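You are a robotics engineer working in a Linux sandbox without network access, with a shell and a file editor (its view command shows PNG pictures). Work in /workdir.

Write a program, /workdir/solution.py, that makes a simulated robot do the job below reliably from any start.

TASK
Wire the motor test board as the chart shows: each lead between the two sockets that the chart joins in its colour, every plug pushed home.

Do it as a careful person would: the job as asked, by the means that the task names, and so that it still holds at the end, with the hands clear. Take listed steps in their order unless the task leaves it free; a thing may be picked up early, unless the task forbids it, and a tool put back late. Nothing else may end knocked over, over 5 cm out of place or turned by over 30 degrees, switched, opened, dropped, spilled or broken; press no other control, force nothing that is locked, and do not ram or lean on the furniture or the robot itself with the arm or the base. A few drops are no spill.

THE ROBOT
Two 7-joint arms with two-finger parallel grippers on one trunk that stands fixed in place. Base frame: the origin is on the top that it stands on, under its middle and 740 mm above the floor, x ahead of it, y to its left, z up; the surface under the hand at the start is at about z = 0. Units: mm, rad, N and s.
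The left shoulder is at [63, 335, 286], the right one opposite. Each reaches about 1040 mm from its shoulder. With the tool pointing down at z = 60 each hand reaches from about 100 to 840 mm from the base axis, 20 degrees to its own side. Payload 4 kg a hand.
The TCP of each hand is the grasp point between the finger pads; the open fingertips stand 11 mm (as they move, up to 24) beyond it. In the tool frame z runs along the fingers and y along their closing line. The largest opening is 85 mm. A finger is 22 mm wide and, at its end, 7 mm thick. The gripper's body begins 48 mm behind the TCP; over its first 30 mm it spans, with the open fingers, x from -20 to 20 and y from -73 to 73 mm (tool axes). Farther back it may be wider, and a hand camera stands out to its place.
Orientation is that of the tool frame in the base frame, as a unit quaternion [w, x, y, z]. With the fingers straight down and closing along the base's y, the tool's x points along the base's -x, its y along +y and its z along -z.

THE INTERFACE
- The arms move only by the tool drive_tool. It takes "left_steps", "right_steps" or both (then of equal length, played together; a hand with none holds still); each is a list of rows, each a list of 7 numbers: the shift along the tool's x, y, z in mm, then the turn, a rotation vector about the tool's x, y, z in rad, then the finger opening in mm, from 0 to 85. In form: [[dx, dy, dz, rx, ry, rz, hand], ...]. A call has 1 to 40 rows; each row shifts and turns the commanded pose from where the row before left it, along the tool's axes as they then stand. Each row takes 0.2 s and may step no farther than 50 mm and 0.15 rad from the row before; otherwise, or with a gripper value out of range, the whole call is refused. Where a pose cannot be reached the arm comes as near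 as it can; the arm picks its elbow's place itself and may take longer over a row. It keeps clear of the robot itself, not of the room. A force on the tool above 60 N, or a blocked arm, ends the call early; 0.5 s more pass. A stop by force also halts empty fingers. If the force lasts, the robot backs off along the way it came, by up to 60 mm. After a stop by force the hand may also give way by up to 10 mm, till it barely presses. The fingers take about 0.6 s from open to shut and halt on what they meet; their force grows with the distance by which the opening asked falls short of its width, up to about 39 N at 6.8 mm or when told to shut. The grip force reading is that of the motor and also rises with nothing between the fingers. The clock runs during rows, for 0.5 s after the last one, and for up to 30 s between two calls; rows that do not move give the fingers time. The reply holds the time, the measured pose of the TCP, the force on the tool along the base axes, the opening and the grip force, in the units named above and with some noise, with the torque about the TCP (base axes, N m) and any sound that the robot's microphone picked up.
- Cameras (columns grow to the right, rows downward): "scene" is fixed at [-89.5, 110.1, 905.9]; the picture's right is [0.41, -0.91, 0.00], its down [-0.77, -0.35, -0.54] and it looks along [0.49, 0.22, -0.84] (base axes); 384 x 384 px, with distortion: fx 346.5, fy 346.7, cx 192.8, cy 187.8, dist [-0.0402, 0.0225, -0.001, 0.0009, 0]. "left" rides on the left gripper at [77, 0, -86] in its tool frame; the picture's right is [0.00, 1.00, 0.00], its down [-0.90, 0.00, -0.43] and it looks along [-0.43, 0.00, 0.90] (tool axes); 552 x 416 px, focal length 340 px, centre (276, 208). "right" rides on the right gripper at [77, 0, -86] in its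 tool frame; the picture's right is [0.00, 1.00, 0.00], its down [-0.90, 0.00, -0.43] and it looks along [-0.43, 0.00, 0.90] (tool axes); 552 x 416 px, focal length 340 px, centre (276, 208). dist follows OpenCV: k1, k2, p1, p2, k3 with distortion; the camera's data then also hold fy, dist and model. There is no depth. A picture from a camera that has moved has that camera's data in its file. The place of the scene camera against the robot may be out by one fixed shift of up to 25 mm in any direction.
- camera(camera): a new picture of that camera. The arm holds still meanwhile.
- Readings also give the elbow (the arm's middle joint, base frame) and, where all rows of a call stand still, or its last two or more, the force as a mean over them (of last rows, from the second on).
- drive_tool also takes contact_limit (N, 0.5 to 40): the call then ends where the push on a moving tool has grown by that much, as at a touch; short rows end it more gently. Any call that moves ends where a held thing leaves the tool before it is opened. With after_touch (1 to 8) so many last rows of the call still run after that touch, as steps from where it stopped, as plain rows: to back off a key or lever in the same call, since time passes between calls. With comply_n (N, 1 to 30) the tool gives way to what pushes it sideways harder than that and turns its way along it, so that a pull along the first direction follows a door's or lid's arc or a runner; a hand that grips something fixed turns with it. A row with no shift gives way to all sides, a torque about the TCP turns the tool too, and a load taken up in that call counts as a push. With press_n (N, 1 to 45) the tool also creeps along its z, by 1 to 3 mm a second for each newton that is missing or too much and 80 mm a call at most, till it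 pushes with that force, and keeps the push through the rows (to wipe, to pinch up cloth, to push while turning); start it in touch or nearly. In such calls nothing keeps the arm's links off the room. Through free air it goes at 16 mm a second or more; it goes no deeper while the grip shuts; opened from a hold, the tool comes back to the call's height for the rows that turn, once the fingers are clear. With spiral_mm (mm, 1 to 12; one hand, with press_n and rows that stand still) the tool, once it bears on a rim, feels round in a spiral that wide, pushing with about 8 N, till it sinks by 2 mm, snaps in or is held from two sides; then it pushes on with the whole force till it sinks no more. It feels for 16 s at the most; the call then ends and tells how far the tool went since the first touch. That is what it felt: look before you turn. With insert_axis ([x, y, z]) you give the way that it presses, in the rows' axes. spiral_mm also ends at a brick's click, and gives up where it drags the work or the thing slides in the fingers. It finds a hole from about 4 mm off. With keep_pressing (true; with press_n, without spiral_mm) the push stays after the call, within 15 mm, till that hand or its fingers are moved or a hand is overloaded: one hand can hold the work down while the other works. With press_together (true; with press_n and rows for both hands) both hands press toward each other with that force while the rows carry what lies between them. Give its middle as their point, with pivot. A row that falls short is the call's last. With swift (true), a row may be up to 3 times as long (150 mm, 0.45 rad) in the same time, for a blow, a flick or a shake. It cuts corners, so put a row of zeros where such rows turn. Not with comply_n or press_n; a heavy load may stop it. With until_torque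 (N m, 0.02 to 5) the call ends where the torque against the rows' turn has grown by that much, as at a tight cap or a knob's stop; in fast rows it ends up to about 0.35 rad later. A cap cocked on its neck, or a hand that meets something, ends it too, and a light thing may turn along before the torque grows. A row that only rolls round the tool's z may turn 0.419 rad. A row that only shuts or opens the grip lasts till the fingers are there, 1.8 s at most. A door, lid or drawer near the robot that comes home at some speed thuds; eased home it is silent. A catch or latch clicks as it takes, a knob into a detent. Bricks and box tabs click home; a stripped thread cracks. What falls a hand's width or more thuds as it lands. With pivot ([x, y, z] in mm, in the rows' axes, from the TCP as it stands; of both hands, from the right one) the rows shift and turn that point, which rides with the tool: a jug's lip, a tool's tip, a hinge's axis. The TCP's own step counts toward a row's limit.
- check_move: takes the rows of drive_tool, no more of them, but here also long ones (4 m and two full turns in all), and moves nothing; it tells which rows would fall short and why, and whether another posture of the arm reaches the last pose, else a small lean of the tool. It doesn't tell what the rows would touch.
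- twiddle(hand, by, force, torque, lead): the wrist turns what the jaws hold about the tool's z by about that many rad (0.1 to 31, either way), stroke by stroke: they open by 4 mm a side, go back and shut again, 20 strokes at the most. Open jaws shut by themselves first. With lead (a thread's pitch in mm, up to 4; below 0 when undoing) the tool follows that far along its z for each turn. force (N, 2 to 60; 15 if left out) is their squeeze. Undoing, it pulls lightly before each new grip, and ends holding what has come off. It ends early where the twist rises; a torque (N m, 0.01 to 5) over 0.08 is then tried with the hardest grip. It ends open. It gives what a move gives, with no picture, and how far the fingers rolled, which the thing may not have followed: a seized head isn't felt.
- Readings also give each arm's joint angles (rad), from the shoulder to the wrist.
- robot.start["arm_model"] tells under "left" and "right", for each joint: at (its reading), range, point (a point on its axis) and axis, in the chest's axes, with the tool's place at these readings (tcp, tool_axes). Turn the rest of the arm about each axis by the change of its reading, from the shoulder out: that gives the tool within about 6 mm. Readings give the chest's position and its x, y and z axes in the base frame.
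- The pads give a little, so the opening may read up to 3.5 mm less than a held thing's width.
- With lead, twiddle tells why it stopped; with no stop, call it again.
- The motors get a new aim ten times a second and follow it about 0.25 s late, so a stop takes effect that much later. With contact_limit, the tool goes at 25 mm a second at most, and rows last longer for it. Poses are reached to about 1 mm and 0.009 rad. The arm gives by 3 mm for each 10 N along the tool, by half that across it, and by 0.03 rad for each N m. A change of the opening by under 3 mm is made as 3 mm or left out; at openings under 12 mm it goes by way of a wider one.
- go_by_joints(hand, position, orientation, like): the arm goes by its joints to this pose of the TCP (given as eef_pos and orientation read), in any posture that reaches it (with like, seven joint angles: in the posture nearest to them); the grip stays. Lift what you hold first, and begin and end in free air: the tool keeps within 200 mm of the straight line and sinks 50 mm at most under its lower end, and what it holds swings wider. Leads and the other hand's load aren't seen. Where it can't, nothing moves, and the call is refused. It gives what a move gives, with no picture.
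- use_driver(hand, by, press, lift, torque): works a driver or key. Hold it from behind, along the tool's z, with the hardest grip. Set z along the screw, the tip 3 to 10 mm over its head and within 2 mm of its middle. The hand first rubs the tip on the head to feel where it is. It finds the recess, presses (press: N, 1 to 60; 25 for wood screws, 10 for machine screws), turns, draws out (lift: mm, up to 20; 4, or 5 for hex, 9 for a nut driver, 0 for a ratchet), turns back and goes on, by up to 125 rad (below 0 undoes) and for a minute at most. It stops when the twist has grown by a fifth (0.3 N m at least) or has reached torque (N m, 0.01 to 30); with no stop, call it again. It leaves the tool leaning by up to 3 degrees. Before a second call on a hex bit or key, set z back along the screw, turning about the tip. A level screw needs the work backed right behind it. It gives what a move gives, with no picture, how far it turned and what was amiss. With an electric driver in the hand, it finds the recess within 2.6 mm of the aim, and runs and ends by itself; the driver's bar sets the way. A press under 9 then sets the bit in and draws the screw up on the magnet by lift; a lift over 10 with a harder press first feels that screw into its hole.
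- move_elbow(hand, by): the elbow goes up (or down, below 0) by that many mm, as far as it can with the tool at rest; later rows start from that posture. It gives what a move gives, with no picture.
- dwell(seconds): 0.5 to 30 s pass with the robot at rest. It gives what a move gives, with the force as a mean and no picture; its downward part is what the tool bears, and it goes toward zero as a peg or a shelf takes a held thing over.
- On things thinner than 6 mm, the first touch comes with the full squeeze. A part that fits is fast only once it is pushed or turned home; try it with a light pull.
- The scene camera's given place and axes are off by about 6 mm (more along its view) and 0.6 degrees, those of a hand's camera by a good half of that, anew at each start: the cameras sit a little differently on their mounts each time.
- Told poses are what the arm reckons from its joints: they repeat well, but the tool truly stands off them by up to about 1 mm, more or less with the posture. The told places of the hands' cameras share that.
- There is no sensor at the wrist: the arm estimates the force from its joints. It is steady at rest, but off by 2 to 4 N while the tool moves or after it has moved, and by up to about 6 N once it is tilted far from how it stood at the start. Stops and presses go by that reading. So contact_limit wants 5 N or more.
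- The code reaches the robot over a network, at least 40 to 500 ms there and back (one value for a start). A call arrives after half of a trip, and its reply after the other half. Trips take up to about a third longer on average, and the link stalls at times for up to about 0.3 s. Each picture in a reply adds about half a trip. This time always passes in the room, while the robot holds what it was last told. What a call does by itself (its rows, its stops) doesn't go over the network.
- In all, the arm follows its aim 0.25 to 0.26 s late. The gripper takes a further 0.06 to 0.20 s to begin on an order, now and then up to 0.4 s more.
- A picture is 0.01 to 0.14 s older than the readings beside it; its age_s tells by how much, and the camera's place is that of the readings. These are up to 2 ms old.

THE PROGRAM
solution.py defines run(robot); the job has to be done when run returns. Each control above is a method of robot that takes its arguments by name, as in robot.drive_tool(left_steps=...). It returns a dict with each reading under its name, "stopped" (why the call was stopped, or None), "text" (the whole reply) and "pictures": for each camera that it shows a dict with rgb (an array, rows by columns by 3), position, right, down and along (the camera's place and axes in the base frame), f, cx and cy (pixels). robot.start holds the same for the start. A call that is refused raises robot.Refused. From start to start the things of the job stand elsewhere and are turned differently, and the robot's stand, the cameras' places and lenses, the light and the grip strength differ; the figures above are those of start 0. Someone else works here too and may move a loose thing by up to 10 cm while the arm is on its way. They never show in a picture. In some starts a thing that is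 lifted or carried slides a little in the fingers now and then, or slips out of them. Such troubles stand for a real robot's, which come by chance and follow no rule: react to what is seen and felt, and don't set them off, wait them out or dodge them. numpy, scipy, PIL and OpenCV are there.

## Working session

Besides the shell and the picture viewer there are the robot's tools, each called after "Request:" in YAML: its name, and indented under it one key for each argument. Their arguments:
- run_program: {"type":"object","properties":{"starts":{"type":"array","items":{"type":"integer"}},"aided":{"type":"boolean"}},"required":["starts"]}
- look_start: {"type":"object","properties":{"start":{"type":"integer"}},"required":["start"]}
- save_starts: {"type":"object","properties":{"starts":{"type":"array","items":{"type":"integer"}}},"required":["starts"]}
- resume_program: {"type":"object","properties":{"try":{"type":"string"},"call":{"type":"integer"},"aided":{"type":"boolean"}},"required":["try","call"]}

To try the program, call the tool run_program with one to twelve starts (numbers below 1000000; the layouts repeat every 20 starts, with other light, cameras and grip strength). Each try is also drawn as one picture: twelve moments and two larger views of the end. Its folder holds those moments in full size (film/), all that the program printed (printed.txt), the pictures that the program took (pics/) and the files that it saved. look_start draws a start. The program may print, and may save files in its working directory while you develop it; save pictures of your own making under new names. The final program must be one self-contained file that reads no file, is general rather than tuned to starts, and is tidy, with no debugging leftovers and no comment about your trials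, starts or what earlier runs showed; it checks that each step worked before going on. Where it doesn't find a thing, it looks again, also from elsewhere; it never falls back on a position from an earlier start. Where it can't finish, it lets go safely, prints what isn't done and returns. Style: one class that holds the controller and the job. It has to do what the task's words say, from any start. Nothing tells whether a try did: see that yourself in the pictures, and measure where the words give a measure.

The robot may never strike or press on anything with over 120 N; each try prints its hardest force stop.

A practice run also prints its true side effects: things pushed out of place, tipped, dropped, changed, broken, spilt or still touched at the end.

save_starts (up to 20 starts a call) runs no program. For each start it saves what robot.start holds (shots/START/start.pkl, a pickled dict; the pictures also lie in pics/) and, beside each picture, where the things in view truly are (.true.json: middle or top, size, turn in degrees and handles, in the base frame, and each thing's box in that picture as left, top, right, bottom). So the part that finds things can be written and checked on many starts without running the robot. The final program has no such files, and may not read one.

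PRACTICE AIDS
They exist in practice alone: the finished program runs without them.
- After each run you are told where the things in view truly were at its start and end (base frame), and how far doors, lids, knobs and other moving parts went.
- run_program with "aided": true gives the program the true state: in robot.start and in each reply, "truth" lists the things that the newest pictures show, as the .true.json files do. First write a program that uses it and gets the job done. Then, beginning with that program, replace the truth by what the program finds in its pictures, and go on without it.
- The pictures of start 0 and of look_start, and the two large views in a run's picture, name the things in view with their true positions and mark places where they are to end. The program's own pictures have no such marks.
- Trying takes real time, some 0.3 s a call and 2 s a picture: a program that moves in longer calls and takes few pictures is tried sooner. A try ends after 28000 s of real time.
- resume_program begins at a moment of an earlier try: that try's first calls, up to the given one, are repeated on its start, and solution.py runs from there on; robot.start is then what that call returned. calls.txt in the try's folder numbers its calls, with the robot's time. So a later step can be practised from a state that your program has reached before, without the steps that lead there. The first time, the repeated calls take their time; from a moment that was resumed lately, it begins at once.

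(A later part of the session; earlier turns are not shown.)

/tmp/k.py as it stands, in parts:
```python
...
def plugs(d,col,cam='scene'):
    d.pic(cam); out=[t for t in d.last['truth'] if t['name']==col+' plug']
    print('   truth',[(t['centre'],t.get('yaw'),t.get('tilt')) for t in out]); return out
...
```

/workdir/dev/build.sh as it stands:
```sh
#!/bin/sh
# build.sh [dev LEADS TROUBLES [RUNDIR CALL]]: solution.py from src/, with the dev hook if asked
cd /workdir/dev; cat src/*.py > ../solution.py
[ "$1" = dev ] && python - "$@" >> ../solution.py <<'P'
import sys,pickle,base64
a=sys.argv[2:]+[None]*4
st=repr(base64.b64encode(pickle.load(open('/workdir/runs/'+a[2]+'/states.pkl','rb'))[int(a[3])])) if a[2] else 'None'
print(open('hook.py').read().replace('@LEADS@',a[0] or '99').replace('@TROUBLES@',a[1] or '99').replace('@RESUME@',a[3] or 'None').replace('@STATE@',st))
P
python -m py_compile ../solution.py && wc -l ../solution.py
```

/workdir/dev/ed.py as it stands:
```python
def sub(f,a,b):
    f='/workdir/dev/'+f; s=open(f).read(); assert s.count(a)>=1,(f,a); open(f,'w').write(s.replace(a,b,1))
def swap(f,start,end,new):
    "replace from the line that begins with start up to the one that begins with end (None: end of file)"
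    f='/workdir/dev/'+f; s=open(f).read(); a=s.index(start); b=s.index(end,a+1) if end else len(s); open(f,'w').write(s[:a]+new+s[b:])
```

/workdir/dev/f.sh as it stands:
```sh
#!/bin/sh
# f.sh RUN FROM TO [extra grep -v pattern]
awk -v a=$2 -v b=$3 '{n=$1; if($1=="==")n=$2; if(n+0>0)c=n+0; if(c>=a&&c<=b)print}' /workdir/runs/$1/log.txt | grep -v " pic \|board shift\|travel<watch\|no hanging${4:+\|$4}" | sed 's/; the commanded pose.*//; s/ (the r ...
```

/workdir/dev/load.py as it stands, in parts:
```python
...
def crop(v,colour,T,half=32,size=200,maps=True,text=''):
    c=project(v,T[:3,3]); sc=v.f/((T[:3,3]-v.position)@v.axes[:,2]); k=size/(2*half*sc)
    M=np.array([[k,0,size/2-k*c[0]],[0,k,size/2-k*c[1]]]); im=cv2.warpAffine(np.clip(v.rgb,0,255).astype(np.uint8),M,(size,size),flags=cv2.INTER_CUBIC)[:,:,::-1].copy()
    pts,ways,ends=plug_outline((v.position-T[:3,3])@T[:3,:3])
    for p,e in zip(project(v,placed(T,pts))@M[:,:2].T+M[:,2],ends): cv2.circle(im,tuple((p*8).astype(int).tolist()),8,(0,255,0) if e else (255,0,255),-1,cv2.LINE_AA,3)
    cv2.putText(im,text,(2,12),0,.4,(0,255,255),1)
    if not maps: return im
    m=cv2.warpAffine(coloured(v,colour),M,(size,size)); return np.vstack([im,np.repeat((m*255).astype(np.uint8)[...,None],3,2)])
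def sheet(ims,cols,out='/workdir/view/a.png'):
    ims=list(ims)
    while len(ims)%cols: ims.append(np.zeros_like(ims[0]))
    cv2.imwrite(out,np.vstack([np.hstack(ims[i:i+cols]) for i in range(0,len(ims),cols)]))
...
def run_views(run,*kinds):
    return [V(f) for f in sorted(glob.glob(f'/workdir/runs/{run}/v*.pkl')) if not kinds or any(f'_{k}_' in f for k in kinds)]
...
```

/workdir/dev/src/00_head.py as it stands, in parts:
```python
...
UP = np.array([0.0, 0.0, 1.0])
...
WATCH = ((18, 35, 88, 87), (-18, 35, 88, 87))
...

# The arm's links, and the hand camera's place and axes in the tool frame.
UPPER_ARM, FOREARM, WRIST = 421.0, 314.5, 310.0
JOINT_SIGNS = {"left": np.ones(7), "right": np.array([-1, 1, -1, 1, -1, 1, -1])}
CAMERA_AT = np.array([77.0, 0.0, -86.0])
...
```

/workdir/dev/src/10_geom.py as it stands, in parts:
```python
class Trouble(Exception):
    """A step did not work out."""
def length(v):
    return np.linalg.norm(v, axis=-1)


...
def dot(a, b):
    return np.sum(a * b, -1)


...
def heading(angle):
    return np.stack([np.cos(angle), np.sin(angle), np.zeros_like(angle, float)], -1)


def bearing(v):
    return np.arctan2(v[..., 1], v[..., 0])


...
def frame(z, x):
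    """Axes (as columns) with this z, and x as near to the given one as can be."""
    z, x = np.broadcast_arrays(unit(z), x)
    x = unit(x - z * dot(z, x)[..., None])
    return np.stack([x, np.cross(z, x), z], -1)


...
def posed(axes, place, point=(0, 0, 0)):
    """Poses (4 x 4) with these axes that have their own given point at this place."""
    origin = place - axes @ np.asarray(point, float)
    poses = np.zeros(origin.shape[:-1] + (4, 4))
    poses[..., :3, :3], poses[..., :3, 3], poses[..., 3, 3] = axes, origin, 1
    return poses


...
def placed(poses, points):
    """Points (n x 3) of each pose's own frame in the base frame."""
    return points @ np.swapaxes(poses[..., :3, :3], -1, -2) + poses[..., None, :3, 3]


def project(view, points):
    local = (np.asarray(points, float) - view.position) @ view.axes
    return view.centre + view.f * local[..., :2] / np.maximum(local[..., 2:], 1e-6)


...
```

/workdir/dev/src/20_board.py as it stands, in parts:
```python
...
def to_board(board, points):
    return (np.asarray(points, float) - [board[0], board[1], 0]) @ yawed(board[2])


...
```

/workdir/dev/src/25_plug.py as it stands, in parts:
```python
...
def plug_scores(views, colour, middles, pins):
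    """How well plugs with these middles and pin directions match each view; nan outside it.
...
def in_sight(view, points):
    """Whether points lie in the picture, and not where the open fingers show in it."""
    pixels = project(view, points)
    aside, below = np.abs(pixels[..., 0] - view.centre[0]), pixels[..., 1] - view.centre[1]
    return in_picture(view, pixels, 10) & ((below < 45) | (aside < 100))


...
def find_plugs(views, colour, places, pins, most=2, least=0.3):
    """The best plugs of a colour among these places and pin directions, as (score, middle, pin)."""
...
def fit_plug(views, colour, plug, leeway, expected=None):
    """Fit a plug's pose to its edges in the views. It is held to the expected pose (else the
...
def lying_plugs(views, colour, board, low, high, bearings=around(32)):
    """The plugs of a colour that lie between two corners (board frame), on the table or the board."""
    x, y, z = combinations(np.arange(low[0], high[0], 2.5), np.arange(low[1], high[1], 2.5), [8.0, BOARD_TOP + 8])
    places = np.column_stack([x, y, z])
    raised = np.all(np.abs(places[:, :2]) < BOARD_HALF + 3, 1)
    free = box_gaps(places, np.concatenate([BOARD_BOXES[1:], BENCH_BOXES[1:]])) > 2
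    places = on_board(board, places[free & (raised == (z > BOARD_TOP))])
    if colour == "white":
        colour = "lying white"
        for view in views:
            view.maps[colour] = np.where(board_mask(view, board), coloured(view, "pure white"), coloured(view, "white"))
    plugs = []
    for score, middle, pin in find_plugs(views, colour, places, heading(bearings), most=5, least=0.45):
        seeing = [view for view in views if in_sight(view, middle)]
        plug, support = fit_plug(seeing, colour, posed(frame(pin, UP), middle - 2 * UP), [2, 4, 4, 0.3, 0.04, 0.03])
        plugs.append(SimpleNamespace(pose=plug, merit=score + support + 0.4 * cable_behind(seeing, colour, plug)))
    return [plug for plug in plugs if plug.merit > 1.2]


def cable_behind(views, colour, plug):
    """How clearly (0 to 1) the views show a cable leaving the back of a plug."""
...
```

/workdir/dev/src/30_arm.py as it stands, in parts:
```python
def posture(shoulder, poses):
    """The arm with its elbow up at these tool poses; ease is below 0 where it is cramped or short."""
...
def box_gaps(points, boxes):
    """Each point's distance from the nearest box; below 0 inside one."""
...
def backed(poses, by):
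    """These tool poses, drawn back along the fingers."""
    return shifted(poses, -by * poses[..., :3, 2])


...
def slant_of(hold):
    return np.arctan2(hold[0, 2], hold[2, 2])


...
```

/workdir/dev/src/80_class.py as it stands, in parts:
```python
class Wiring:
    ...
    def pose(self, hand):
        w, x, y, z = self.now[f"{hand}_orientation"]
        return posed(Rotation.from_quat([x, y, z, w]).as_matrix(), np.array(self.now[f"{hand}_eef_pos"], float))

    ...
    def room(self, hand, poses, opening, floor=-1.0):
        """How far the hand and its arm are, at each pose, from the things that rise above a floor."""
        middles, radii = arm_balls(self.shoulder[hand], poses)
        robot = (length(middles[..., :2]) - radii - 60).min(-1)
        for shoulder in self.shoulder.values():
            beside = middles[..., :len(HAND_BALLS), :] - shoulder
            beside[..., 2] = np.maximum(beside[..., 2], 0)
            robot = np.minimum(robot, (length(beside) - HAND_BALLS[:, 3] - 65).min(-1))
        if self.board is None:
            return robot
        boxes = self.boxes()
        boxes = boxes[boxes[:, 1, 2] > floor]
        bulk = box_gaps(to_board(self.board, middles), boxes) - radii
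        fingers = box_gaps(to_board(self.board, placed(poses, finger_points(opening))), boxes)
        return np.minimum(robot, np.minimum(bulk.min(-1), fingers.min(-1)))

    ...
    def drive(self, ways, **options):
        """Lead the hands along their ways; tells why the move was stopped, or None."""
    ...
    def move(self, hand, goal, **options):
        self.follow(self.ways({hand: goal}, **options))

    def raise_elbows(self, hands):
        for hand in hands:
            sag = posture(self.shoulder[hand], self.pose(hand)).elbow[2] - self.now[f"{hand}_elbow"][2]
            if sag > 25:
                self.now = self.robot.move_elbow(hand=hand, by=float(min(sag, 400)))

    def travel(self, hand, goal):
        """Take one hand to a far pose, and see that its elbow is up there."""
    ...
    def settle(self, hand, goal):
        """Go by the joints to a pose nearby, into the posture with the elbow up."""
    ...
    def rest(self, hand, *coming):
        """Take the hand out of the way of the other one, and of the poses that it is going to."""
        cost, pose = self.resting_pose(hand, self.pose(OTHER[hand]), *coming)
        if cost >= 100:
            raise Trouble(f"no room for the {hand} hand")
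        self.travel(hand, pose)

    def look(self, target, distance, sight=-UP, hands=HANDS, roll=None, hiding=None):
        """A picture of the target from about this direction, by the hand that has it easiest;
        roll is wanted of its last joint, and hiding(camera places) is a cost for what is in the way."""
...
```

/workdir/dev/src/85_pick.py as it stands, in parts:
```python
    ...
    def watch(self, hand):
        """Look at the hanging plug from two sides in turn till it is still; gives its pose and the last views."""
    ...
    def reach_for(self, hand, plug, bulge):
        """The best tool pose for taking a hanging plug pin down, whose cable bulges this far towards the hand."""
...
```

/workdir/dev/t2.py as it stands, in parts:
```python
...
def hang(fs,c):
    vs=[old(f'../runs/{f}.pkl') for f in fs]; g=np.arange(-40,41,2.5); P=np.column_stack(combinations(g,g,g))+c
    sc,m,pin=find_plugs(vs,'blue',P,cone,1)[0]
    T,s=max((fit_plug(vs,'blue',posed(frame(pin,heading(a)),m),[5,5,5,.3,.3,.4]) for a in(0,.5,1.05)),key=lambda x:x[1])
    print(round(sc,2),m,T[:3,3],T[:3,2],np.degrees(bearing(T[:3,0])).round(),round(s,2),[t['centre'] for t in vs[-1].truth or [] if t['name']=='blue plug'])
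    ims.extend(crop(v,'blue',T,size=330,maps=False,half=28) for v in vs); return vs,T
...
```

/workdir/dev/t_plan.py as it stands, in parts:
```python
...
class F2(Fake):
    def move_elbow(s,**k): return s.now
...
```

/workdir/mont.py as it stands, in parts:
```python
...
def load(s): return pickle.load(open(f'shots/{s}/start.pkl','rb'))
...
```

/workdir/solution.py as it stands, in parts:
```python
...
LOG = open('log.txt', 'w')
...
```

```bash
cd /workdir/dev && cat exp.sh x_ret.py | head -40; python -c "
import pickle
s=pickle.load(open('/workdir/shots/14/start.pkl','rb')); print(s['arm_model']['left']['range'])"; grep -h "move_elbow" ../runs/022_start*/log.txt | cut -c1-220 | head -8; grep -c "move_elbow" ../runs/022_start*/log.txt | tr '\n' ' '; grep -h go_by ../runs/022_start*/log.txt | cut -c1-260
```

```text
#!/bin/sh
# exp.sh RUNDIR ADVANCECALL FILE: dev build whose run() is replaced by the one in FILE (gets job)
cd /workdir/dev; ./build.sh dev 99 99 $1 $2 >/dev/null; cat $3 >> ../solution.py; cat >> ../solution.py <<'P'
Dev.wire = lambda s, colour: None
Dev.work = experiment
P

def experiment(s):
    hand = min(HANDS, key=lambda h: s.pose(h)[2, 3]); s.opening = {h: 0.0 if s.width(h) < 14 else 19.0 for h in HANDS}; s.held = {}
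    seat = s.pose(hand)
    def go(name, goal, limit):
        r = s.drive(s.ways({hand: goal}, step=5), contact_limit=limit); P = s.pose(hand); A = P[:3, :3]
        print(name, r and r[11:18], (P[:3, 3] - seat[:3, 3]) @ seat[:3, :3], f'z{P[2,3]:.0f} F', np.array(s.now[hand + '_force']) @ A, 'T', 10 * np.array(s.now[hand + '_ft_torque']) @ A); s.picture(hand)
        return r
    r = go('back', backed(seat, 150), 15)
    for side, limit in ((1, 15), (-1, 15), (1, 25), (-1, 25)):
        if not r: break
        go(f'side{side}', backed(seat, 40) @ posed(yawed(0.4 * side), np.array([0, 45.0 * side, 0])), limit)
        r = go('up', backed(s.pose(hand), 100), limit)
[[-3.05433, 3.05433], [-2.19911, 2.19911], [-3.05433, 3.05433], [0.03491, 2.53073], [-3.05433, 3.05433], [-2.04204, 2.04204], [-3.05433, 3.05433]]
2 t=5 move_elbow raise_elbows<travel hand=right by=59.02990376968023 | [ 364.4 -134.4  345.6] F[-4.6 -1.6 -1.5] w85.3
28 t=81 move_elbow raise_elbows<travel hand=right by=54.47567866894792 | [ 230.  -336.8  314.5] F[ 0.2 -1.4 -0.8] w85.3
86 t=188 move_elbow raise_elbows<insert hand=left by=40.56133551833625 | [260.5 -23.5  82.7] F[-0.5  0.   1.2] w12.0
206 t=488 move_elbow raise_elbows<travel hand=left by=25.106006964256494 | [ 253.  -138.1  223.1] F[-0.9  0.9  0.1] w85.3
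214 t=519 move_elbow raise_elbows<travel hand=left by=51.22910213681985 | [ 251.7 -212.3  179. ] F[-1.8  1.  -1.5] w85.3
298 t=683 move_elbow raise_elbows<travel hand=left by=29.851125443801493 | [ 59.5 734.5 357.1] F[-1.  -1.9  0.3] w85.3
428 t=926 move_elbow raise_elbows<insert hand=left by=31.6621293229648 | [ 283.1 -117.7   82.4] F[-2.1  0.1  1.1] w12.0
596 t=1270 move_elbow raise_elbows<insert hand=left by=34.371830571757414 | [204.4  32.3  82.8] F[-1.1 -1.6  1.5] w12.0
../runs/022_start10/log.txt:8 ../runs/022_start11/log.txt:7 ../runs/022_start13/log.txt:7 ../runs/022_start14/log.txt:5 ../runs/022_start18/log.txt:9 ../runs/022_start21/log.txt:10 ../runs/022_start22/log.txt:3 ../runs/022_start24/log.txt:9 ../runs/022_start28/log.txt:3 ../runs/022_start3/log.txt:18 ../runs/022_start35/log.txt:11 ../runs/022_start7/log.txt:7 16 t=45 go_by_joints settle<travel hand=right | [313.9 -59.  255.4] F[-0.8 -2.5 -1.2] w85.3
38 t=106 go_by_joints settle<travel hand=left | [ 61.7 734.7 355.8] F[-0.2 -0.9  1.2] w85.3
295 t=673 go_by_joints settle<travel hand=left | [244.3 -29.3 232.8] F[ 2.2  1.2 -0.6] w85.3
543 t=1184 go_by_joints settle<travel hand=left | [165.4 721.2 355.5] F[ 0.3 -0.1 -1.2] w85.3
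621 t=1333 go_by_joints settle<travel hand=right | [ 144.  -662.3  355.3] F[-1.1 -1.5 -1.2] w18.7
15 t=43 go_by_joints settle<travel hand=right | [287.9 -58.5 255. ] F[ 0.6  0.1 -0.5] w85.2
30 t=88 go_by_joints settle<travel hand=right | [ 168.7 -713.7  356.2] F[ 0.4  0.5 -1.2] w85.2
291 t=551 go_by_joints settle<travel hand=left | [356.2 504.3 355.4] F[-0.7 -1.   2.3] w85.2
297 t=577 go_by_joints settle<travel hand=right | [ 250.7 -365.3  315.6] F[-0.5 -1.3 -0.6] w85.2
457 t=845 go_by_joints settle<travel hand=left | [356.2 505.2 356.1] F[-1.3 -1.3  2.1] w18.9
26 t=65 go_by_joints settle<travel hand=left | [200.4 182.  315.7] F[ 1.9  1.9 -0.7] w85.1
785 t=1383 go_by_joints settle<travel hand=left | [ 56.9 734.5 355.8] F[ 0.6 -1.4 -0.3] w18.9 TXT hardest press of base, trunk or arm so far: 42 N / stops so far: 3
13 t=34 go_by_joints settle<travel hand=left | [357.  505.3 355.5] F[0.5 0.  0.2] w85.2
16 t=48 go_by_joints settle<travel hand=right | [291.8 -58.  255.7] F[-1.   1.7 -0.5] w85.2
179 t=412 go_by_joints settle<travel hand=right | [  65.6 -728.2  355.5] F[-0.8  1.4 -1.2] w18.8
25 t=70 go_by_joints settle<travel hand=left | [ 58.3 735.3 355.9] F[-0.5 -1.4 -1.1] w85.0
196 t=380 go_by_joints settle<travel hand=left | [ 58.7 735.4 356.4] F[-1.3 -1.2  1.2] w18.9
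113 t=264 go_by_joints settle<travel hand=left | [165.4 721.7 356.1] F[-0.4  2.5  0.3] w85.2
15 t=44 go_by_joints settle<travel hand=right | [294.8 -56.  255.4] F[-1.  -1.6  2.3] w85.3
36 t=105 go_by_joints settle<travel hand=right | [382.   94.8 178.7] F[-0.6 -1.   0.9] w85.3
102 t=228 go_by_joints settle<travel hand=right | [  65.1 -667.5  355.4] F[ 0.1 -0.5  0.4] w18.7
167 t=365 go_by_joints settle<travel hand=left | [357.8 504.7 356.3] F[-1.2 -0.9 -1.3] w18.7
12 t=30 go_by_joints settle<travel hand=left | [ 59.  734.9 356. ] F[-0.7 -2.  -1.7] w85.1
24 t=57 go_by_joints settle<travel hand=left | [483.1 203.2 356.3] F[ 1.1 -2.1 -0.9] w85.1
114 t=222 go_by_joints settle<travel hand=left | [398.8 318.1 222.8] F[ 0.5 -1.1 -0.1] w85.1
26 t=76 go_by_joints settle<travel hand=right | [ 229.4 -336.5  314.9] F[-0.8 -0.7  0.7] w85.3
34 t=92 go_by_joints settle<travel hand=left | [193.2 204.  315.3] F[ 0.   1.2 -2.3] w85.3
50 t=150 go_by_joints settle<travel hand=left | [374.5  35.  296.9] F[ 0.8  0.1 -1.2] w85.3
68 REFUSED go_by_joints it found no way there; nothing moved
109 t=253 go_by_joints settle<travel hand=right | [ 144.3 -662.6  355.7] F[ 1.1 -1.2  0.1] w18.7
147 REFUSED go_by_joints it found no way there; nothing moved
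150 REFUSED go_by_joints it found no way there; nothing moved
213 t=472 go_by_joints settle<travel hand=left | [ 271.6 -133.1  227.1] F[ 0.2 -1.3 -0.9] w85.3
460 t=1017 go_by_joints settle<travel hand=right | [248.4 132.7 178.2] F[-0.7 -0.4 -0.3] w85.3
283 t=627 go_by_joints settle<travel hand=left | [181.7 -35.2 178.4] F[-2.6  0.7  0.5] w85.3
38 t=105 go_by_joints settle<travel hand=right | [190.4 262.  178.8] F[-0.7 -0.6 -0.9] w85.1
189 t=413 go_by_joints settle<travel hand=left | [ 60.8 735.4 355.3] F[-0.7  0.6 -1.7] w18.9
586 t=1242 go_by_joints settle<travel hand=left | [302.2 -88.8 223.8] F[-1.8  1.1  0. ] w85.1
```

```bash
cd /workdir/dev && cat > x_elb.py <<'E'

def experiment(s):
    def show(w, h='right'):
        a = posture(s.shoulder[h], s.pose(h)); e = np.array(s.now[h + '_elbow'])
        print(w, f"t{s.now['t']:.1f} drift {length(e - a.elbow):.0f} sag {a.elbow[2] - e[2]:.1f}", to_board(s.board, e), np.round(np.array(s.now[h + '_joint angles']) * JOINT_SIGNS[h], 2).tolist(), s.pose(h)[:3, 3], s.now.get('stopped'))
        return a.elbow[2] - e[2]
    sag = show('start')
    for k in range(2):
        s.now = s.robot.move_elbow(hand='right', by=float(max(sag, 0) + 10)); sag = show('raised')
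    print(s.now['text'][-300:])
    for stand in WATCH:
        s.move('right', s.stand('right', stand, 'right')); sag = show('watch')
    s.now = s.robot.move_elbow(hand='right', by=float(max(sag, 0) + 10)); sag = show('raised')
    plug, views = s.watch('right'); show('watched')
    goal = backed(s.reach_for('right', plug, 0), 30)
    ways = s.ways({'right': goal}, step=25)
    for i in range(len(ways['right']) - 1):
        s.drive({'right': ways['right'][i:i + 2]}); show(i)
    s.now = s.robot.move_elbow(hand='right', by=50.0); sag = show('raised')
E
./exp.sh 022_start14 288 x_elb.py
```

```text
(no output)
```

Request:
resume_program:
  try: "022_start14"
  call: 288
  aided: true

```text
start 14: the program ran to its end; ended at 525 s after 17 calls; force stops 0; side effects: white lead a is still touched; picture: runs/023_start14/film.png
truly, at the start (base frame, mm): blue lead middle [638.0, 395.0, 3.0]; blue plug middle [549.0, 474.0, 6.0], turned 49.0 degrees; blue plug middle [728.0, 316.0, 6.0], turned 49.0 degrees; brown lead middle [686.0, 431.0, 3.0]; brown plug middle [597.0, 510.0, 6.0], turned 49.0 degrees; brown plug middle [775.0, 353.0, 6.0], turned 49.0 degrees; white lead middle [408.0, 126.0, 3.0]; white plug middle [346.0, 227.0, 6.0], turned 32.0 degrees; white plug middle [471.0, 25.0, 6.0], turned 32.0 degrees; yellow lead middle [622.0, 465.0, 3.0]; yellow plug middle [545.0, 555.0, 6.0], turned 36.0 degrees; yellow plug middle [708.0, 383.0, 6.0], turned 45.0 degrees; red lead middle [255.0, 259.0, 3.0]; red plug middle [324.0, 161.0, 6.0], turned 35.0 degrees; green lead middle [608.0, 628.0, 3.0]; green plug middle [504.0, 685.0, 6.0], turned 61.0 degrees
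truly, at the end (base frame, mm): blue lead middle [638.0, 395.0, 3.0]; blue plug middle [549.0, 474.0, 6.0], turned 49.0 degrees; blue plug middle [728.0, 316.0, 6.0], turned 49.0 degrees; brown lead middle [686.0, 431.0, 3.0]; brown plug middle [597.0, 510.0, 6.0], turned 49.0 degrees; brown plug middle [775.0, 353.0, 6.0], turned 49.0 degrees; white lead middle [306.0, 181.0, 318.0]; white plug middle [296.0, 222.0, 353.0], turned 15.0 degrees; white plug middle [305.0, 188.0, 209.0], turned 17.0 degrees; yellow lead middle [453.0, 322.0, 77.0]; yellow plug middle [489.0, 317.0, 41.0], turned -22.0 degrees; yellow plug middle [438.0, 364.0, 41.0], turned 36.0 degrees; red lead middle [448.0, 341.0, 94.0]; red plug middle [463.0, 389.0, 41.0], turned -111.0 degrees; red plug middle [461.0, 288.0, 41.0], turned -80.0 degrees; green lead middle [608.0, 628.0, 3.0]
start t507.5 drift 107 sag 19.4 [ 339.4 -563.2  639. ] [-0.13, 0.59, 0.64, 2.02, 1.34, 0.61, 0.78] [314.  137.3 242.3] stopped in row 5 (right hand): the arm was blocked (upper arm on something outside); the commanded pose is now the measured one
raised t508.9 drift 54 sag 5.3 [ 288.5 -557.3  653.1] [-0.34, 0.52, 0.34, 2.03, 1.43, 0.78, 0.74] [314.1 137.3 242.4] None
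raised t509.9 drift 43 sag 4.0 [ 277.2 -555.8  654.1] [-0.39, 0.51, 0.27, 2.03, 1.45, 0.82, 0.73] [314.  137.3 242.3] None
4.7
right_gripper_force: 0.0
right_joint angles: [0.386, 0.508, -0.267, 2.033, -1.449, 0.817, -0.733]
right_elbow: [250.1, -258.9, 654.1]
chest position: [0.1, 0.0, 285.8]
chest axes: [[1.0, 0.0, 0.0], [0.0, 1.0, 0.0], [0.0, 0.0, 1.0]]
hardest press of base, trunk or arm so far: 42 N
stops so far: 1
watch t511.6 drift 4 sag 0.3 [ 217.9 -548.7  660. ] [-0.68, 0.48, -0.06, 1.45, 0.67, 1.25, 1.4] [352.3 115.  297. ] None
watch t513.1 drift 6 sag 0.5 [ 188.6 -673.9  701.1] [-0.93, 0.16, -0.12, 1.92, 0.66, 0.68, 2.01] [300.5 100.6 297.4] None
raised t514.0 drift 6 sag 0.4 [ 188.6 -673.9  701.1] [-0.93, 0.16, -0.12, 1.92, 0.66, 0.69, 2.0] [300.3 100.9 297.5] None
watched t519.5 drift 2 sag 0.7 [ 220.5 -547.4  659.1] [-0.67, 0.48, -0.04, 1.44, 0.66, 1.25, 1.41] [352.7 115.1 297.1] None
0 t520.9 drift 2 sag 0.1 [ 229.8 -551.   660.2] [-0.62, 0.48, -0.0, 1.56, 0.79, 1.16, 1.32] [345.1 121.1 283.5] None
1 t521.7 drift 3 sag 0.9 [ 236.3 -551.6  659.1] [-0.59, 0.48, 0.0, 1.68, 0.94, 1.09, 1.2] [338.9 125.8 271.2] None
2 t522.4 drift 10 sag 1.7 [ 247.5 -548.8  656. ] [-0.53, 0.49, 0.05, 1.8, 1.11, 1.01, 1.05] [331.6 131.1 258.2] None
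3 t523.2 drift 26 sag 2.1 [ 268.3 -542.4  649.1] [-0.45, 0.53, 0.15, 1.92, 1.3, 0.95, 0.85] [324.1 136.4 245.7] None
4 t524.0 drift 44 sag 4.2 [ 291.6 -527.7  635.1] [-0.38, 0.6, 0.24, 2.03, 1.53, 0.92, 0.6] [317.6 141.3 232.3] None
raised t524.9 drift 44 sag 4.1 [ 291.6 -527.7  635.1] [-0.38, 0.6, 0.24, 2.03, 1.52, 0.92, 0.6] [317.8 141.2 232.3] None
end t 524.9 wall 19 calls 305 plugged 4
```

```bash
cd /workdir/dev && cat ed.py t_hang.py && python - <<'E'
from ed import *
sub('src/80_class.py','''        bulk = box_gaps(to_board(self.board, middles), boxes) - radii
''','''        bulk = box_gaps(to_board(self.board, middles), boxes) - radii
        bulk[..., -6] -= ELBOW_PLAY
''')
sub('src/00_head.py','''# The arm's links, and the hand camera's place and axes in the tool frame.
UPPER_ARM, FOREARM, WRIST = 421.0, 314.5, 310.0
''','''# The arm's links, how far its elbow may stray, and the hand camera's place and axes in the tool frame.
UPPER_ARM, FOREARM, WRIST, ELBOW_PLAY = 421.0, 314.5, 310.0, 100.0
''')
sub('src/80_class.py','''            raise Trouble(f"no room for the {hand} hand")
        self.travel(hand, pose)
''','''            raise Trouble(f"no room for the {hand} hand")
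        self.travel(hand, pose)
        if abs(self.now[f"{hand}_joint angles"][2]) > 1.5:      # The shoulder has turned over.
            self.settle(hand, pose)
''')
sub('src/80_class.py','''            if sag > 25:''','''            if sag > 12:''')
sub('src/80_class.py','''by=float(min(sag, 400)))''','''by=float(min(sag + 10, 400)))''')
E
W=170 ./f.sh 022_start13 180 330 'hang \[' | grep -v "^   \(check\|hold\|close\)" | head -50
```

```text
def sub(f,a,b):
    f='/workdir/dev/'+f; s=open(f).read(); assert s.count(a)>=1,(f,a); open(f,'w').write(s.replace(a,b,1))
def swap(f,start,end,new):
    "replace from the line that begins with start up to the one that begins with end (None: end of file)"
    f='/workdir/dev/'+f; s=open(f).read(); a=s.index(start); b=s.index(end,a+1) if end else len(s); open(f,'w').write(s[:a]+new+s[b:])
from load import *
for run in sys.argv[1:]:
    fs=sorted(glob.glob(f'/workdir/runs/{run}/v*_watch_*.pkl')); ns=[int(os.path.basename(f)[1:5]) for f in fs]; o=[]
    for i in range(1,len(fs)):
        if (i+1<len(fs) and ns[i+1]-ns[i]<=3) or ns[i]-ns[i-1]>3: continue
        a,b=V(fs[i-1]),V(fs[i]); c=b.plan.hang[b.hand][0]; t=true_plug(b,c); t0=time.time(); F=hanging_plug([a,b],b.colour,c)
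        e='NONE' if F is None else '?' if not t else f"{length(F[:3,3]+3*F[:3,2]-t['centre']):.1f}"
        if F is not None and t and abs(np.degrees(np.arccos(-F[2,2]))-t['tilt'])>6: e+=f"(t{np.degrees(np.arccos(-F[2,2])):.0f}/{t['tilt']})"
        o.append((b.colour[0] if b.colour=='white' else '')+e)
    print(run,*o,f'{time.time()-t0:.1f}s' if o else '')
180 t=366  hover<set_in r=1 | [301.8 -33.2  80.3] F[ 0.7  0.9 -0.6] w12.1
181 t=368  set_in<insert r=6 contact_limit=6 | [302.4 -34.1  73.7] F[ 0.4 -0.1  0.3] w12.1 STOP stopped in row 6 (right hand): the force on the tool changed by as much as
182 t=371  press<set_in r=6 press_n=15 spiral_mm=6 | [301.9 -34.5  65.3] F[-0.1 -0.8  0.5] w12.1 STOP stopped in row 6 (right hand): it sank and bears again, or is held f
183 t=373  press<push_home r=6 press_n=26 | [302.1 -33.8  60.2] F[-2.2 -2.6 26.5] w12.1 TXT heard: snap
184 t=375  grip<leave r=1 | [302.1 -33.7  60.1] F[-0.3  0.3  0.9] w18.9
   proud 0.0 sup0.00 at [301.8 -48.3  44. ] pin [ -0.   -0.  -57.3] ERR [-0.2 -0.3  0. ] tilt 0/1
186 t=382  withdraw<leave r=17 contact_limit=15 | [299.7  49.3 174.1] F[ 1.   0.3 -0.2] w18.9
187 t=389  travel<rest r=27 | [  66.4 -667.6  355.7] F[ 0.3  0.3 -0.2] w18.9
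== 187 advance red held=[] plugged=['2', '3', 'HIGH', 'MED']
188 t=393  travel<look r=18 | [ 333.6 -210.6  216.1] F[-0.7 -0.2  0. ] w85.2
190 t=403  travel<look r=40 | [240.  -67.9 234.6] F[ 0.5  0.6 -0.8] w85.2
191 t=404  travel<look r=3 | [255.8 -88.9 222.3] F[ 1.6 -0.7 -0.5] w85.2
193 t=407  travel<look r=6 | [334.5  14.3 213. ] F[1.7 1.3 1.9] w85.2
   inspect 2:1.0 MED:0.2 HIGH:0.5 3:0.0 250
== 194 advance white held=[] plugged=['2', '3', 'HIGH', 'MED']
195 t=417  travel<pinch r=21 | [ 485.3 -281.5  177.5] F[ 0.7 -0.6  1.3] w85.2
197 t=423  travel<pinch r=22 | [ 484.6 -276.8   74.8] F[1.4 0.4 0.2] w29.9
199 t=425  pinch<pick r=4 | [ 484.  -277.    50.4] F[0.4 0.1 0.8] w21.9
200 t=426  pinch<pick r=5 contact_limit=9 | [ 484.6 -276.4   31. ] F[0.6 0.3 1.1] w21.9
201 t=428  grip<pinch r=1 | [ 484.7 -276.3   30.9] F[0.9 0.4 1.5] w12.8
202 t=429  lift<pick r=4 | [ 485.1 -276.    91.3] F[ 1.2  0.3 -1.5] w12.4
203 t=433  lift<pick r=14 | [ 535.5 -284.   296.7] F[-1.1  0.1 -0.4] w12.4
== 203 advance white held=['right'] plugged=['2', '3', 'HIGH', 'MED']
204 t=443  travel<take r=40 | [ 427.7 -141.3  419.4] F[0.4 0.2 0.6] w12.4
205 t=445  travel<take r=10 | [ 411.6 -127.3  421.6] F[-0.2  0.4 -1.2] w12.4
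!! TROUBLE no white plug is seen to hang still
== 233 advance white held=['right'] plugged=['2', '3', 'HIGH', 'MED']
!! TROUBLE no white plug is seen to hang still
== 261 advance white held=['right'] plugged=['2', '3', 'HIGH', 'MED']
!! TROUBLE no white plug is seen to hang still
290 t=549  travel<rest l=14 | [351.5 503.8 356.1] F[ 0. -2.  2.] w85.2
291 t=551 go_by_joints settle<travel hand=left | [356.2 504.3 355.4] F[-0.7 -1.   2.3] w85.2
292 t=556  travel<lay_down r=22 | [ 361.9 -400.5  282.9] F[ 0.2  1.1 -0.4] w12.4
293 t=561  lay_down<put_down r=20 | [ 532.2 -398.7   53.7] F[ 0.8 -0.3  0.2] w12.1
294 t=562  grip<put_down r=1 | [ 532.3 -398.7   53.6] F[ 1.2 -0.2  0.8] w29.9
295 t=568  withdraw<put_down r=15 contact_limit=15 | [ 531.6 -398.9  187.9] F[ 0.4  0.1 -0.5] w29.9
== 295 advance white held=[] plugged=['2', '3', 'HIGH', 'MED']
296 t=575  travel<look r=11 | [ 250.9 -364.   315.7] F[ 0.  -1.5 -1.4] w85.2
297 t=577 go_by_joints settle<travel hand=right | [ 250.7 -365.3  315.6] F[-0.5 -1.3 -0.6] w85.2
299 t=580  travel<look r=5 | [ 422.1 -380.6  315.5] F[ 0.5 -0.4 -0.9] w85.2
301 t=585  travel<rest r=16 | [ 169.8 -712.6  355.7] F[ 0.3 -0.2 -0.1] w85.2
302 t=588  travel<look l=9 | [410.9 190.1 317. ] F[-0.7 -0.4  1.2] w85.2
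304 t=590  travel<look l=4 | [266.4 200.5 315. ] F[ 0.6 -0.2  0.4] w85.2
306 t=597  travel<rest l=12 | [356.7 504.5 354.4] F[ 0.  -0.6  1.8] w85.2
307 t=601  travel<pinch r=13 | [ 491.4 -410.3  178.2] F[-0.2  0.8  0. ] w85.2
309 t=604  travel<pinch r=3 | [ 491.2 -407.    72.9] F[ 1.1  0.5 -0.3] w29.6
311 t=606  pinch<pick r=4 | [ 489.2 -408.2   48.2] F[ 0.  -0.1  0.4] w21.6
312 t=607  pinch<pick r=5 contact_limit=9 | [ 489.9 -408.1   28.7] F[ 1.3 -0.1 -0.3] w21.6
313 t=609  grip<pinch r=1 | [ 489.9 -407.9   28.5] F[ 1.4 -0.1 -0.2] w12.1
314 t=610  lift<pick r=4 | [ 489.7 -408.    88.9] F[ 0.5  0.  -2.2] w12.1
```

```bash
cd /workdir/dev && export OMP_NUM_THREADS=1 && cat > t_nh.py <<'E'
from load import *
ims=[]
for run,calls in (('022_start13',(230,232)),('022_start14',(354,356)),('022_start14',(436,438))):
    vs=[v for v in run_views(run,'watch') if calls[0]<=v.call<=calls[1]+1][-2:]
    for v in vs:
        c=v.plan.hang[v.hand][0]; ts=[(np.array(t['centre'])-c,t.get('tilt')) for t in v.truth or [] if t['name']=='white plug']
        print(run,v.call,v.hand,'centre',c,ts,{h:(x[:3,3],np.degrees(slant_of(x))) for h,x in v.held.items()})
        im=v.rgb.astype(np.uint8)[:,:,::-1].copy(); cv2.circle(im,tuple(project(v,c).astype(int).tolist()),4,(0,0,255),1); ims.append(im)
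sheet(ims,2)
E
python t_nh.py; W=150 ./f.sh 022_start14 300 470 'hang \[' | grep "==\|!!\|grip<\|lift\|hold"
```

```text
022_start13 231 left centre [411.79 -60.11 210.  ] [(array([   0.21, -109.89,  -21.  ]), 2), (array([ -0.79, -54.89, 188.  ]), 105)] {'right': (array([-0.  , -0.  , 23.94]), np.float64(89.49914823518226))}
022_start13 233 left centre [411.79 -60.11 210.  ] [(array([   0.21, -109.89,  -21.  ]), 2), (array([ -0.79, -55.89, 188.  ]), 105)] {'right': (array([-0.  , -0.  , 23.94]), np.float64(89.49914823518226))}
022_start14 354 left centre [418.15  75.94 170.  ] [(array([-33.15,  -8.94,  21.  ]), 44), (array([-16.15, -59.94, 189.  ]), 75)] {'right': (array([ 0.,  0., 22.]), np.float64(88.94919110886377))}
022_start14 356 left centre [418.15  75.94 170.  ] [(array([-33.15,  -8.94,  21.  ]), 44), (array([-16.15, -59.94, 188.  ]), 75)] {'right': (array([ 0.,  0., 22.]), np.float64(88.94919110886377))}
== 300 advance white held=[] plugged=['2', '3', 'HIGH', 'MED']
== 309 advance white held=[] plugged=['2', '3', 'HIGH', 'MED']
327 t=606  grip<pinch r=1 | [265.4 132.4  29.6] F[-0.5 -1.8  1.3] w11.8 TXT hardest press of base, trunk or arm so far: 42 N / stops so far: 2
328 t=608  lift<pick r=4 | [266.3 132.9  88.9] F[ 0.  -0.4 -0.5] w11.8 TXT hardest press of base, trunk or arm so far: 42 N / stops so far: 2
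329 t=612  lift<pick r=15 | [183.   76.9 298.7] F[ 0.  -0.4 -1.3] w11.8 TXT hardest press of base, trunk or arm so far: 42 N / stops so far: 2
== 329 advance white held=['right'] plugged=['2', '3', 'HIGH', 'MED']
!! TROUBLE no white plug is seen to hang still
== 358 advance white held=['right'] plugged=['2', '3', 'HIGH', 'MED']
!! TROUBLE no white plug is seen to hang still
== 386 advance white held=['right'] plugged=['2', '3', 'HIGH', 'MED']
!! TROUBLE no white plug is seen to hang still
419 t=738  grip<put_down r=1 | [297.5 125.   51.1] F[1.1 0.3 0.6] w30.0 TXT hardest press of base, trunk or arm so far: 42 N / stops so far: 2
== 420 advance white held=[] plugged=['2', '3', 'HIGH', 'MED']
437 t=776  grip<pinch r=1 | [461.5 115.   29.3] F[ 0.8 -0.7  0.3] w11.8 TXT hardest press of base, trunk or arm so far: 42 N / stops so far: 2
438 t=778  lift<pick r=4 | [461.3 114.6  88.9] F[-0.4 -1.5 -2. ] w11.8 TXT hardest press of base, trunk or arm so far: 42 N / stops so far: 2
439 t=782  lift<pick r=14 | [472.4  67.5 297. ] F[ 1.6 -0.5 -2. ] w11.8 TXT hardest press of base, trunk or arm so far: 42 N / stops so far: 2
== 439 advance white held=['right'] plugged=['2', '3', 'HIGH', 'MED']
!! TROUBLE no white plug is seen to hang still
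== 468 advance white held=['right'] plugged=['2', '3', 'HIGH', 'MED']
```

View /workdir/view/a.png

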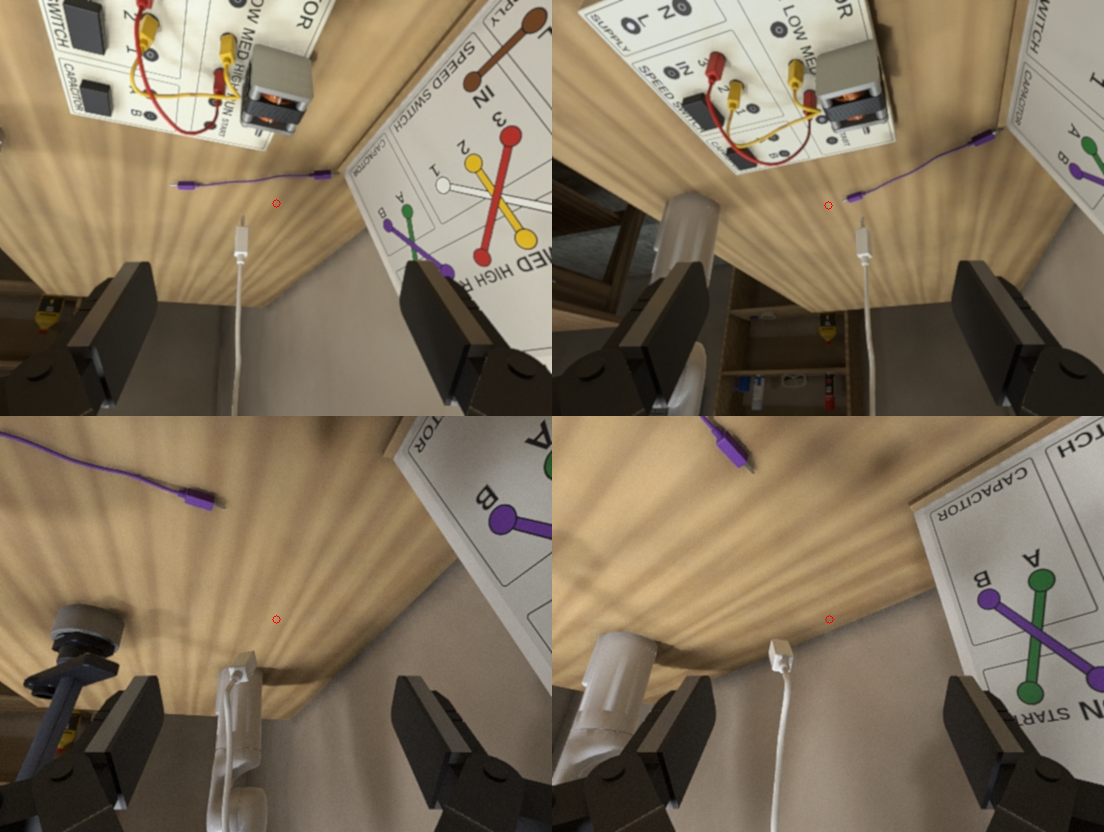

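```bash
cd /workdir/dev && export OMP_NUM_THREADS=1 && cat > t_nh2.py <<'E'
from load import *
ims=[]
vs=[v for v in run_views('022_start13','pinch') if 194<v.call<200]
for v in vs:
    b=v.board; ts=[np.array(t['centre']) for t in v.truth if t['name']=='white plug']; print(ts)
    m=min(ts,key=lambda t:length(t[:2]-[484,-277])); o=to_board(b,m)[:2]
    for turn,name in ((0,'+'),(np.pi,'-')):
        other=max(ts,key=lambda t:length(t-m)); br=bearing(m-other)+turn
        ps=lying_plugs([v],'white',b,o-25,o+25,br+np.arange(-.6,.6,.19))
        for p in ps:
            print(v.call,name,'merit %.2f'%p.merit,p.pose[:3,3]-m,'cable %.2f'%cable_behind([v],'lying white',p.pose), 'score',plug_scores([v],'lying white',p.pose[None,:3,3],p.pose[None,:3,2]).ravel())
            ims.append(crop(v,'lying white',p.pose,half=60,size=300,text=f'{v.call}{name}'))
sheet(ims,4)
E
python t_nh2.py; grep -a "lying\|ERR" ../runs/022_start13/log.txt | sed -n 1,3p >/dev/null
```

```text
[array([ 252., -265.,    6.]), array([ 489., -281.,    6.])]
196 + merit 1.90 [-5.06 -0.97  0.4 ] cable 1.00 score [0.93]
196 - merit 1.66 [-5.19 -0.97  0.38] cable 0.31 score [0.85]
[array([ 252., -265.,    6.]), array([ 489., -281.,    6.])]
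198 + merit 1.93 [-4.28 -0.71  0.54] cable 1.00 score [0.8]
198 - merit 1.39 [-10.03  -0.15   1.66] cable 0.48 score [0.83]
```

View /workdir/view/a.png

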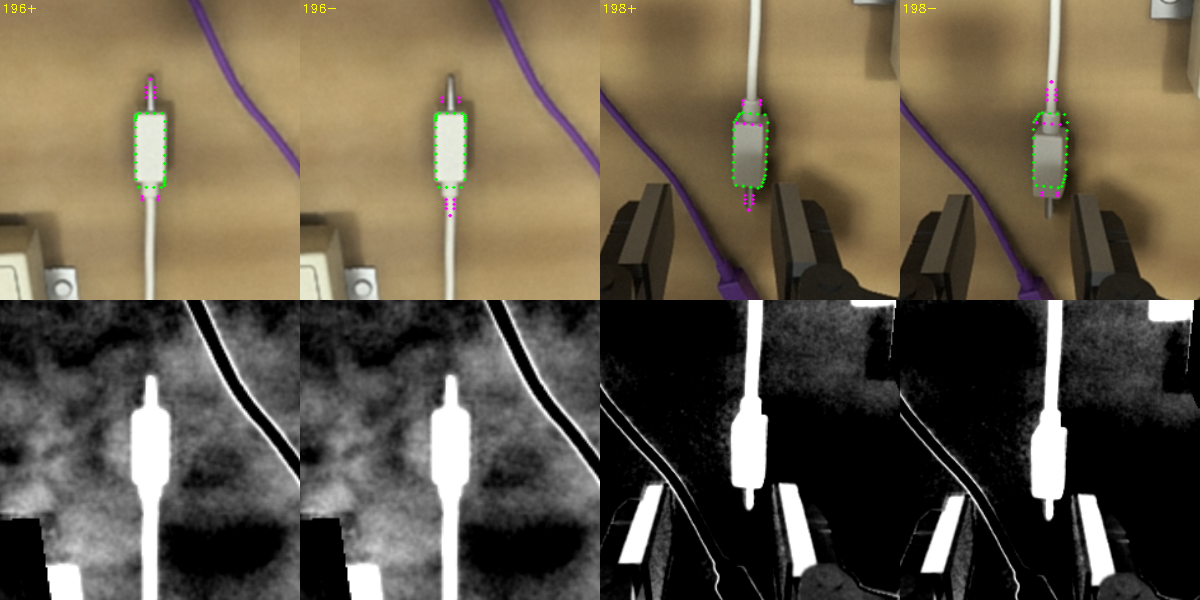

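```bash
cd /workdir/dev && export OMP_NUM_THREADS=1 && python - <<'E'
from ed import *
swap('src/25_plug.py','''    for score, middle, pin in find_plugs(views, colour, places, heading(bearings), most=5, least=0.45):''','''    return [plug for plug in plugs if plug.merit > 1.2]''','''    for score, middle, pin in find_plugs(views, colour, places, heading(bearings), most=5, least=0.45):
        seeing, either = [view for view in views if in_sight(view, middle)], []
        for way in (way for way in (pin, -pin) if np.max(heading(bearings) @ way) > 0.98):
            plug, support = fit_plug(seeing, colour, posed(frame(way, UP), middle - 2 * UP), [2, 4, 4, 0.3, 0.04, 0.03])
            either.append(SimpleNamespace(pose=plug, merit=score + support + 0.4 * cable_behind(seeing, colour, plug)))
        plugs.append(max(either, key=lambda plug: plug.merit))
''')
E
cat > t_dir.py <<'E'
from load import *
_m=max; LOG=[]
def max(*a,**k):
    if k and isinstance(a[0],list) and len(a[0])==2 and hasattr(a[0][0],'merit'): LOG.append(a[0])
    return _m(*a,**k)
for run in sys.argv[1:]:
    o=[]
    for v in run_views(run,'pinch'):
        if v.width<60: continue
        LOG.clear(); m=to_board(v.board,v.pose[v.hand][:3,3])[:2]
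        ps=lying_plugs([v],v.colour,v.board,m-30,m+30)
        if not LOG: o.append('none'); continue
        a,b=_m(LOG,key=lambda e:_m(p.merit for p in e))
        ts=[np.array(t['centre']) for t in v.truth if t['name']==v.colour+' plug']
        ok='?'
        if len(ts)==2:
            far=_m(ts,key=lambda t:length(t-a.pose[:3,3])); ok='' if dot(a.pose[:3,2],a.pose[:3,3]-far)>0 else 'X'
        o.append(f"{v.colour[0]}{ok}{a.merit-b.merit:.2f}")
    print(run,*o)
E
python t_dir.py $(cd ../runs; ls -d 022_*)
```

```text
022_start10 none none none none none none none
022_start11 none none none none none none none
022_start13 none none none none none none none none
022_start14 none none none none none none none none none
022_start18 none none none none none none none
022_start21 none none none none none none none
022_start22 none none none none none none none
022_start24 none none none none none none none
022_start28 none none none none none none none
022_start3 none none none none none none none
022_start35 none none none none none none none
022_start7 none none none none none none none
```

```bash
cd /workdir/dev && export OMP_NUM_THREADS=1 && sed -i 's/^for run in sys.argv\[1:\]:/import load; load.max=max\nfor run in sys.argv[1:]:/' t_dir.py && python t_dir.py $(cd ../runs; ls -d 022_* 016_*)
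```

```text
016_start10
016_start11 r0.44 y0.37 p?0.41 w?0.32
016_start20 r0.43 y0.44 p?0.41 w0.21 g?0.40 b0.40 b0.38
016_start21
016_start22 r0.42 y0.42 p?0.44 w0.22 g?0.40 b0.41 b0.41
016_start24 r0.40 y0.37 p?0.38 w0.22 g?0.42 b0.38 b0.37 b0.38
016_start27 r0.44 y0.41 p?0.42 w0.35 g?0.41 b0.42 b0.34
016_start28
016_start35
016_start5 r0.41 y0.38 p?0.43 w0.35 g?0.42 b0.35 b0.37
016_start6 r0.40 y0.45 p?0.34 w0.27 g?0.44 b0.40 b0.39
016_start9 r0.43 y0.36 p?0.43 w0.34 g?0.39 b0.36 b0.39
022_start10 y0.42 r0.43 w0.33 p?0.38 g?0.42 b0.41 b0.38
022_start11 y0.41 r0.43 w0.34 p?0.42 g?0.43 b0.38 b?0.31
022_start13 y0.40 r0.44 w0.25 w0.34 p?0.43 g?0.41 b0.38 b0.41
022_start14 y0.44 r0.42 w0.32 wX0.15 wX0.22 p?0.37 g?0.43 b0.40 b0.39
022_start18 y0.37 r0.40 w0.20 p?0.37 g?0.41 b0.39 none
022_start21 y0.32 r0.38 w0.31 p?0.44 g?0.37 b0.35 b0.41
022_start22 y0.41 r0.42 w0.22 p?0.43 g?0.42 b0.32 b0.38
022_start24 y0.37 r0.43 w0.22 p?0.39 g?0.42 b0.36 b0.39
022_start28 y0.40 r0.43 w0.24 p?0.37 g?0.44 b0.40 b0.37
022_start3 y0.43 r0.45 w0.27 p?0.35 g?0.41 b0.42 b0.38
022_start35 y0.37 r0.43 w0.23 p?0.39 g?0.40 b0.33 b0.39
022_start7 y0.40 r0.43 w0.36 p?0.42 g?0.40 b?0.41 b0.41
```

```bash
cd /workdir/dev && export OMP_NUM_THREADS=1 && cat > t_x.py <<'E'
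from load import *
ims=[]
for v in [v for v in run_views('022_start14','pinch') if v.colour=='white' and v.width>60]+[v for v in run_views('022_start18','pinch') if v.colour=='brown' and v.width>60]:
    m=to_board(v.board,v.pose[v.hand][:3,3])[:2]
    ps=lying_plugs([v],v.colour,v.board,m-110,m+110); im=v.rgb.astype(np.uint8)[:,:,::-1].copy()
    for p in ps:
        a,b=project(v,placed(p.pose,np.outer([0,40],UP))).astype(int); cv2.arrowedLine(im,tuple(a.tolist()),tuple(b.tolist()),(0,0,255),1); cv2.putText(im,'%.2f'%p.merit,tuple((a+8).tolist()),0,.5,(255,0,0),1)
    ims.append(im)
sheet(ims,2)
E
python t_x.py
```

```text
(no output)
```

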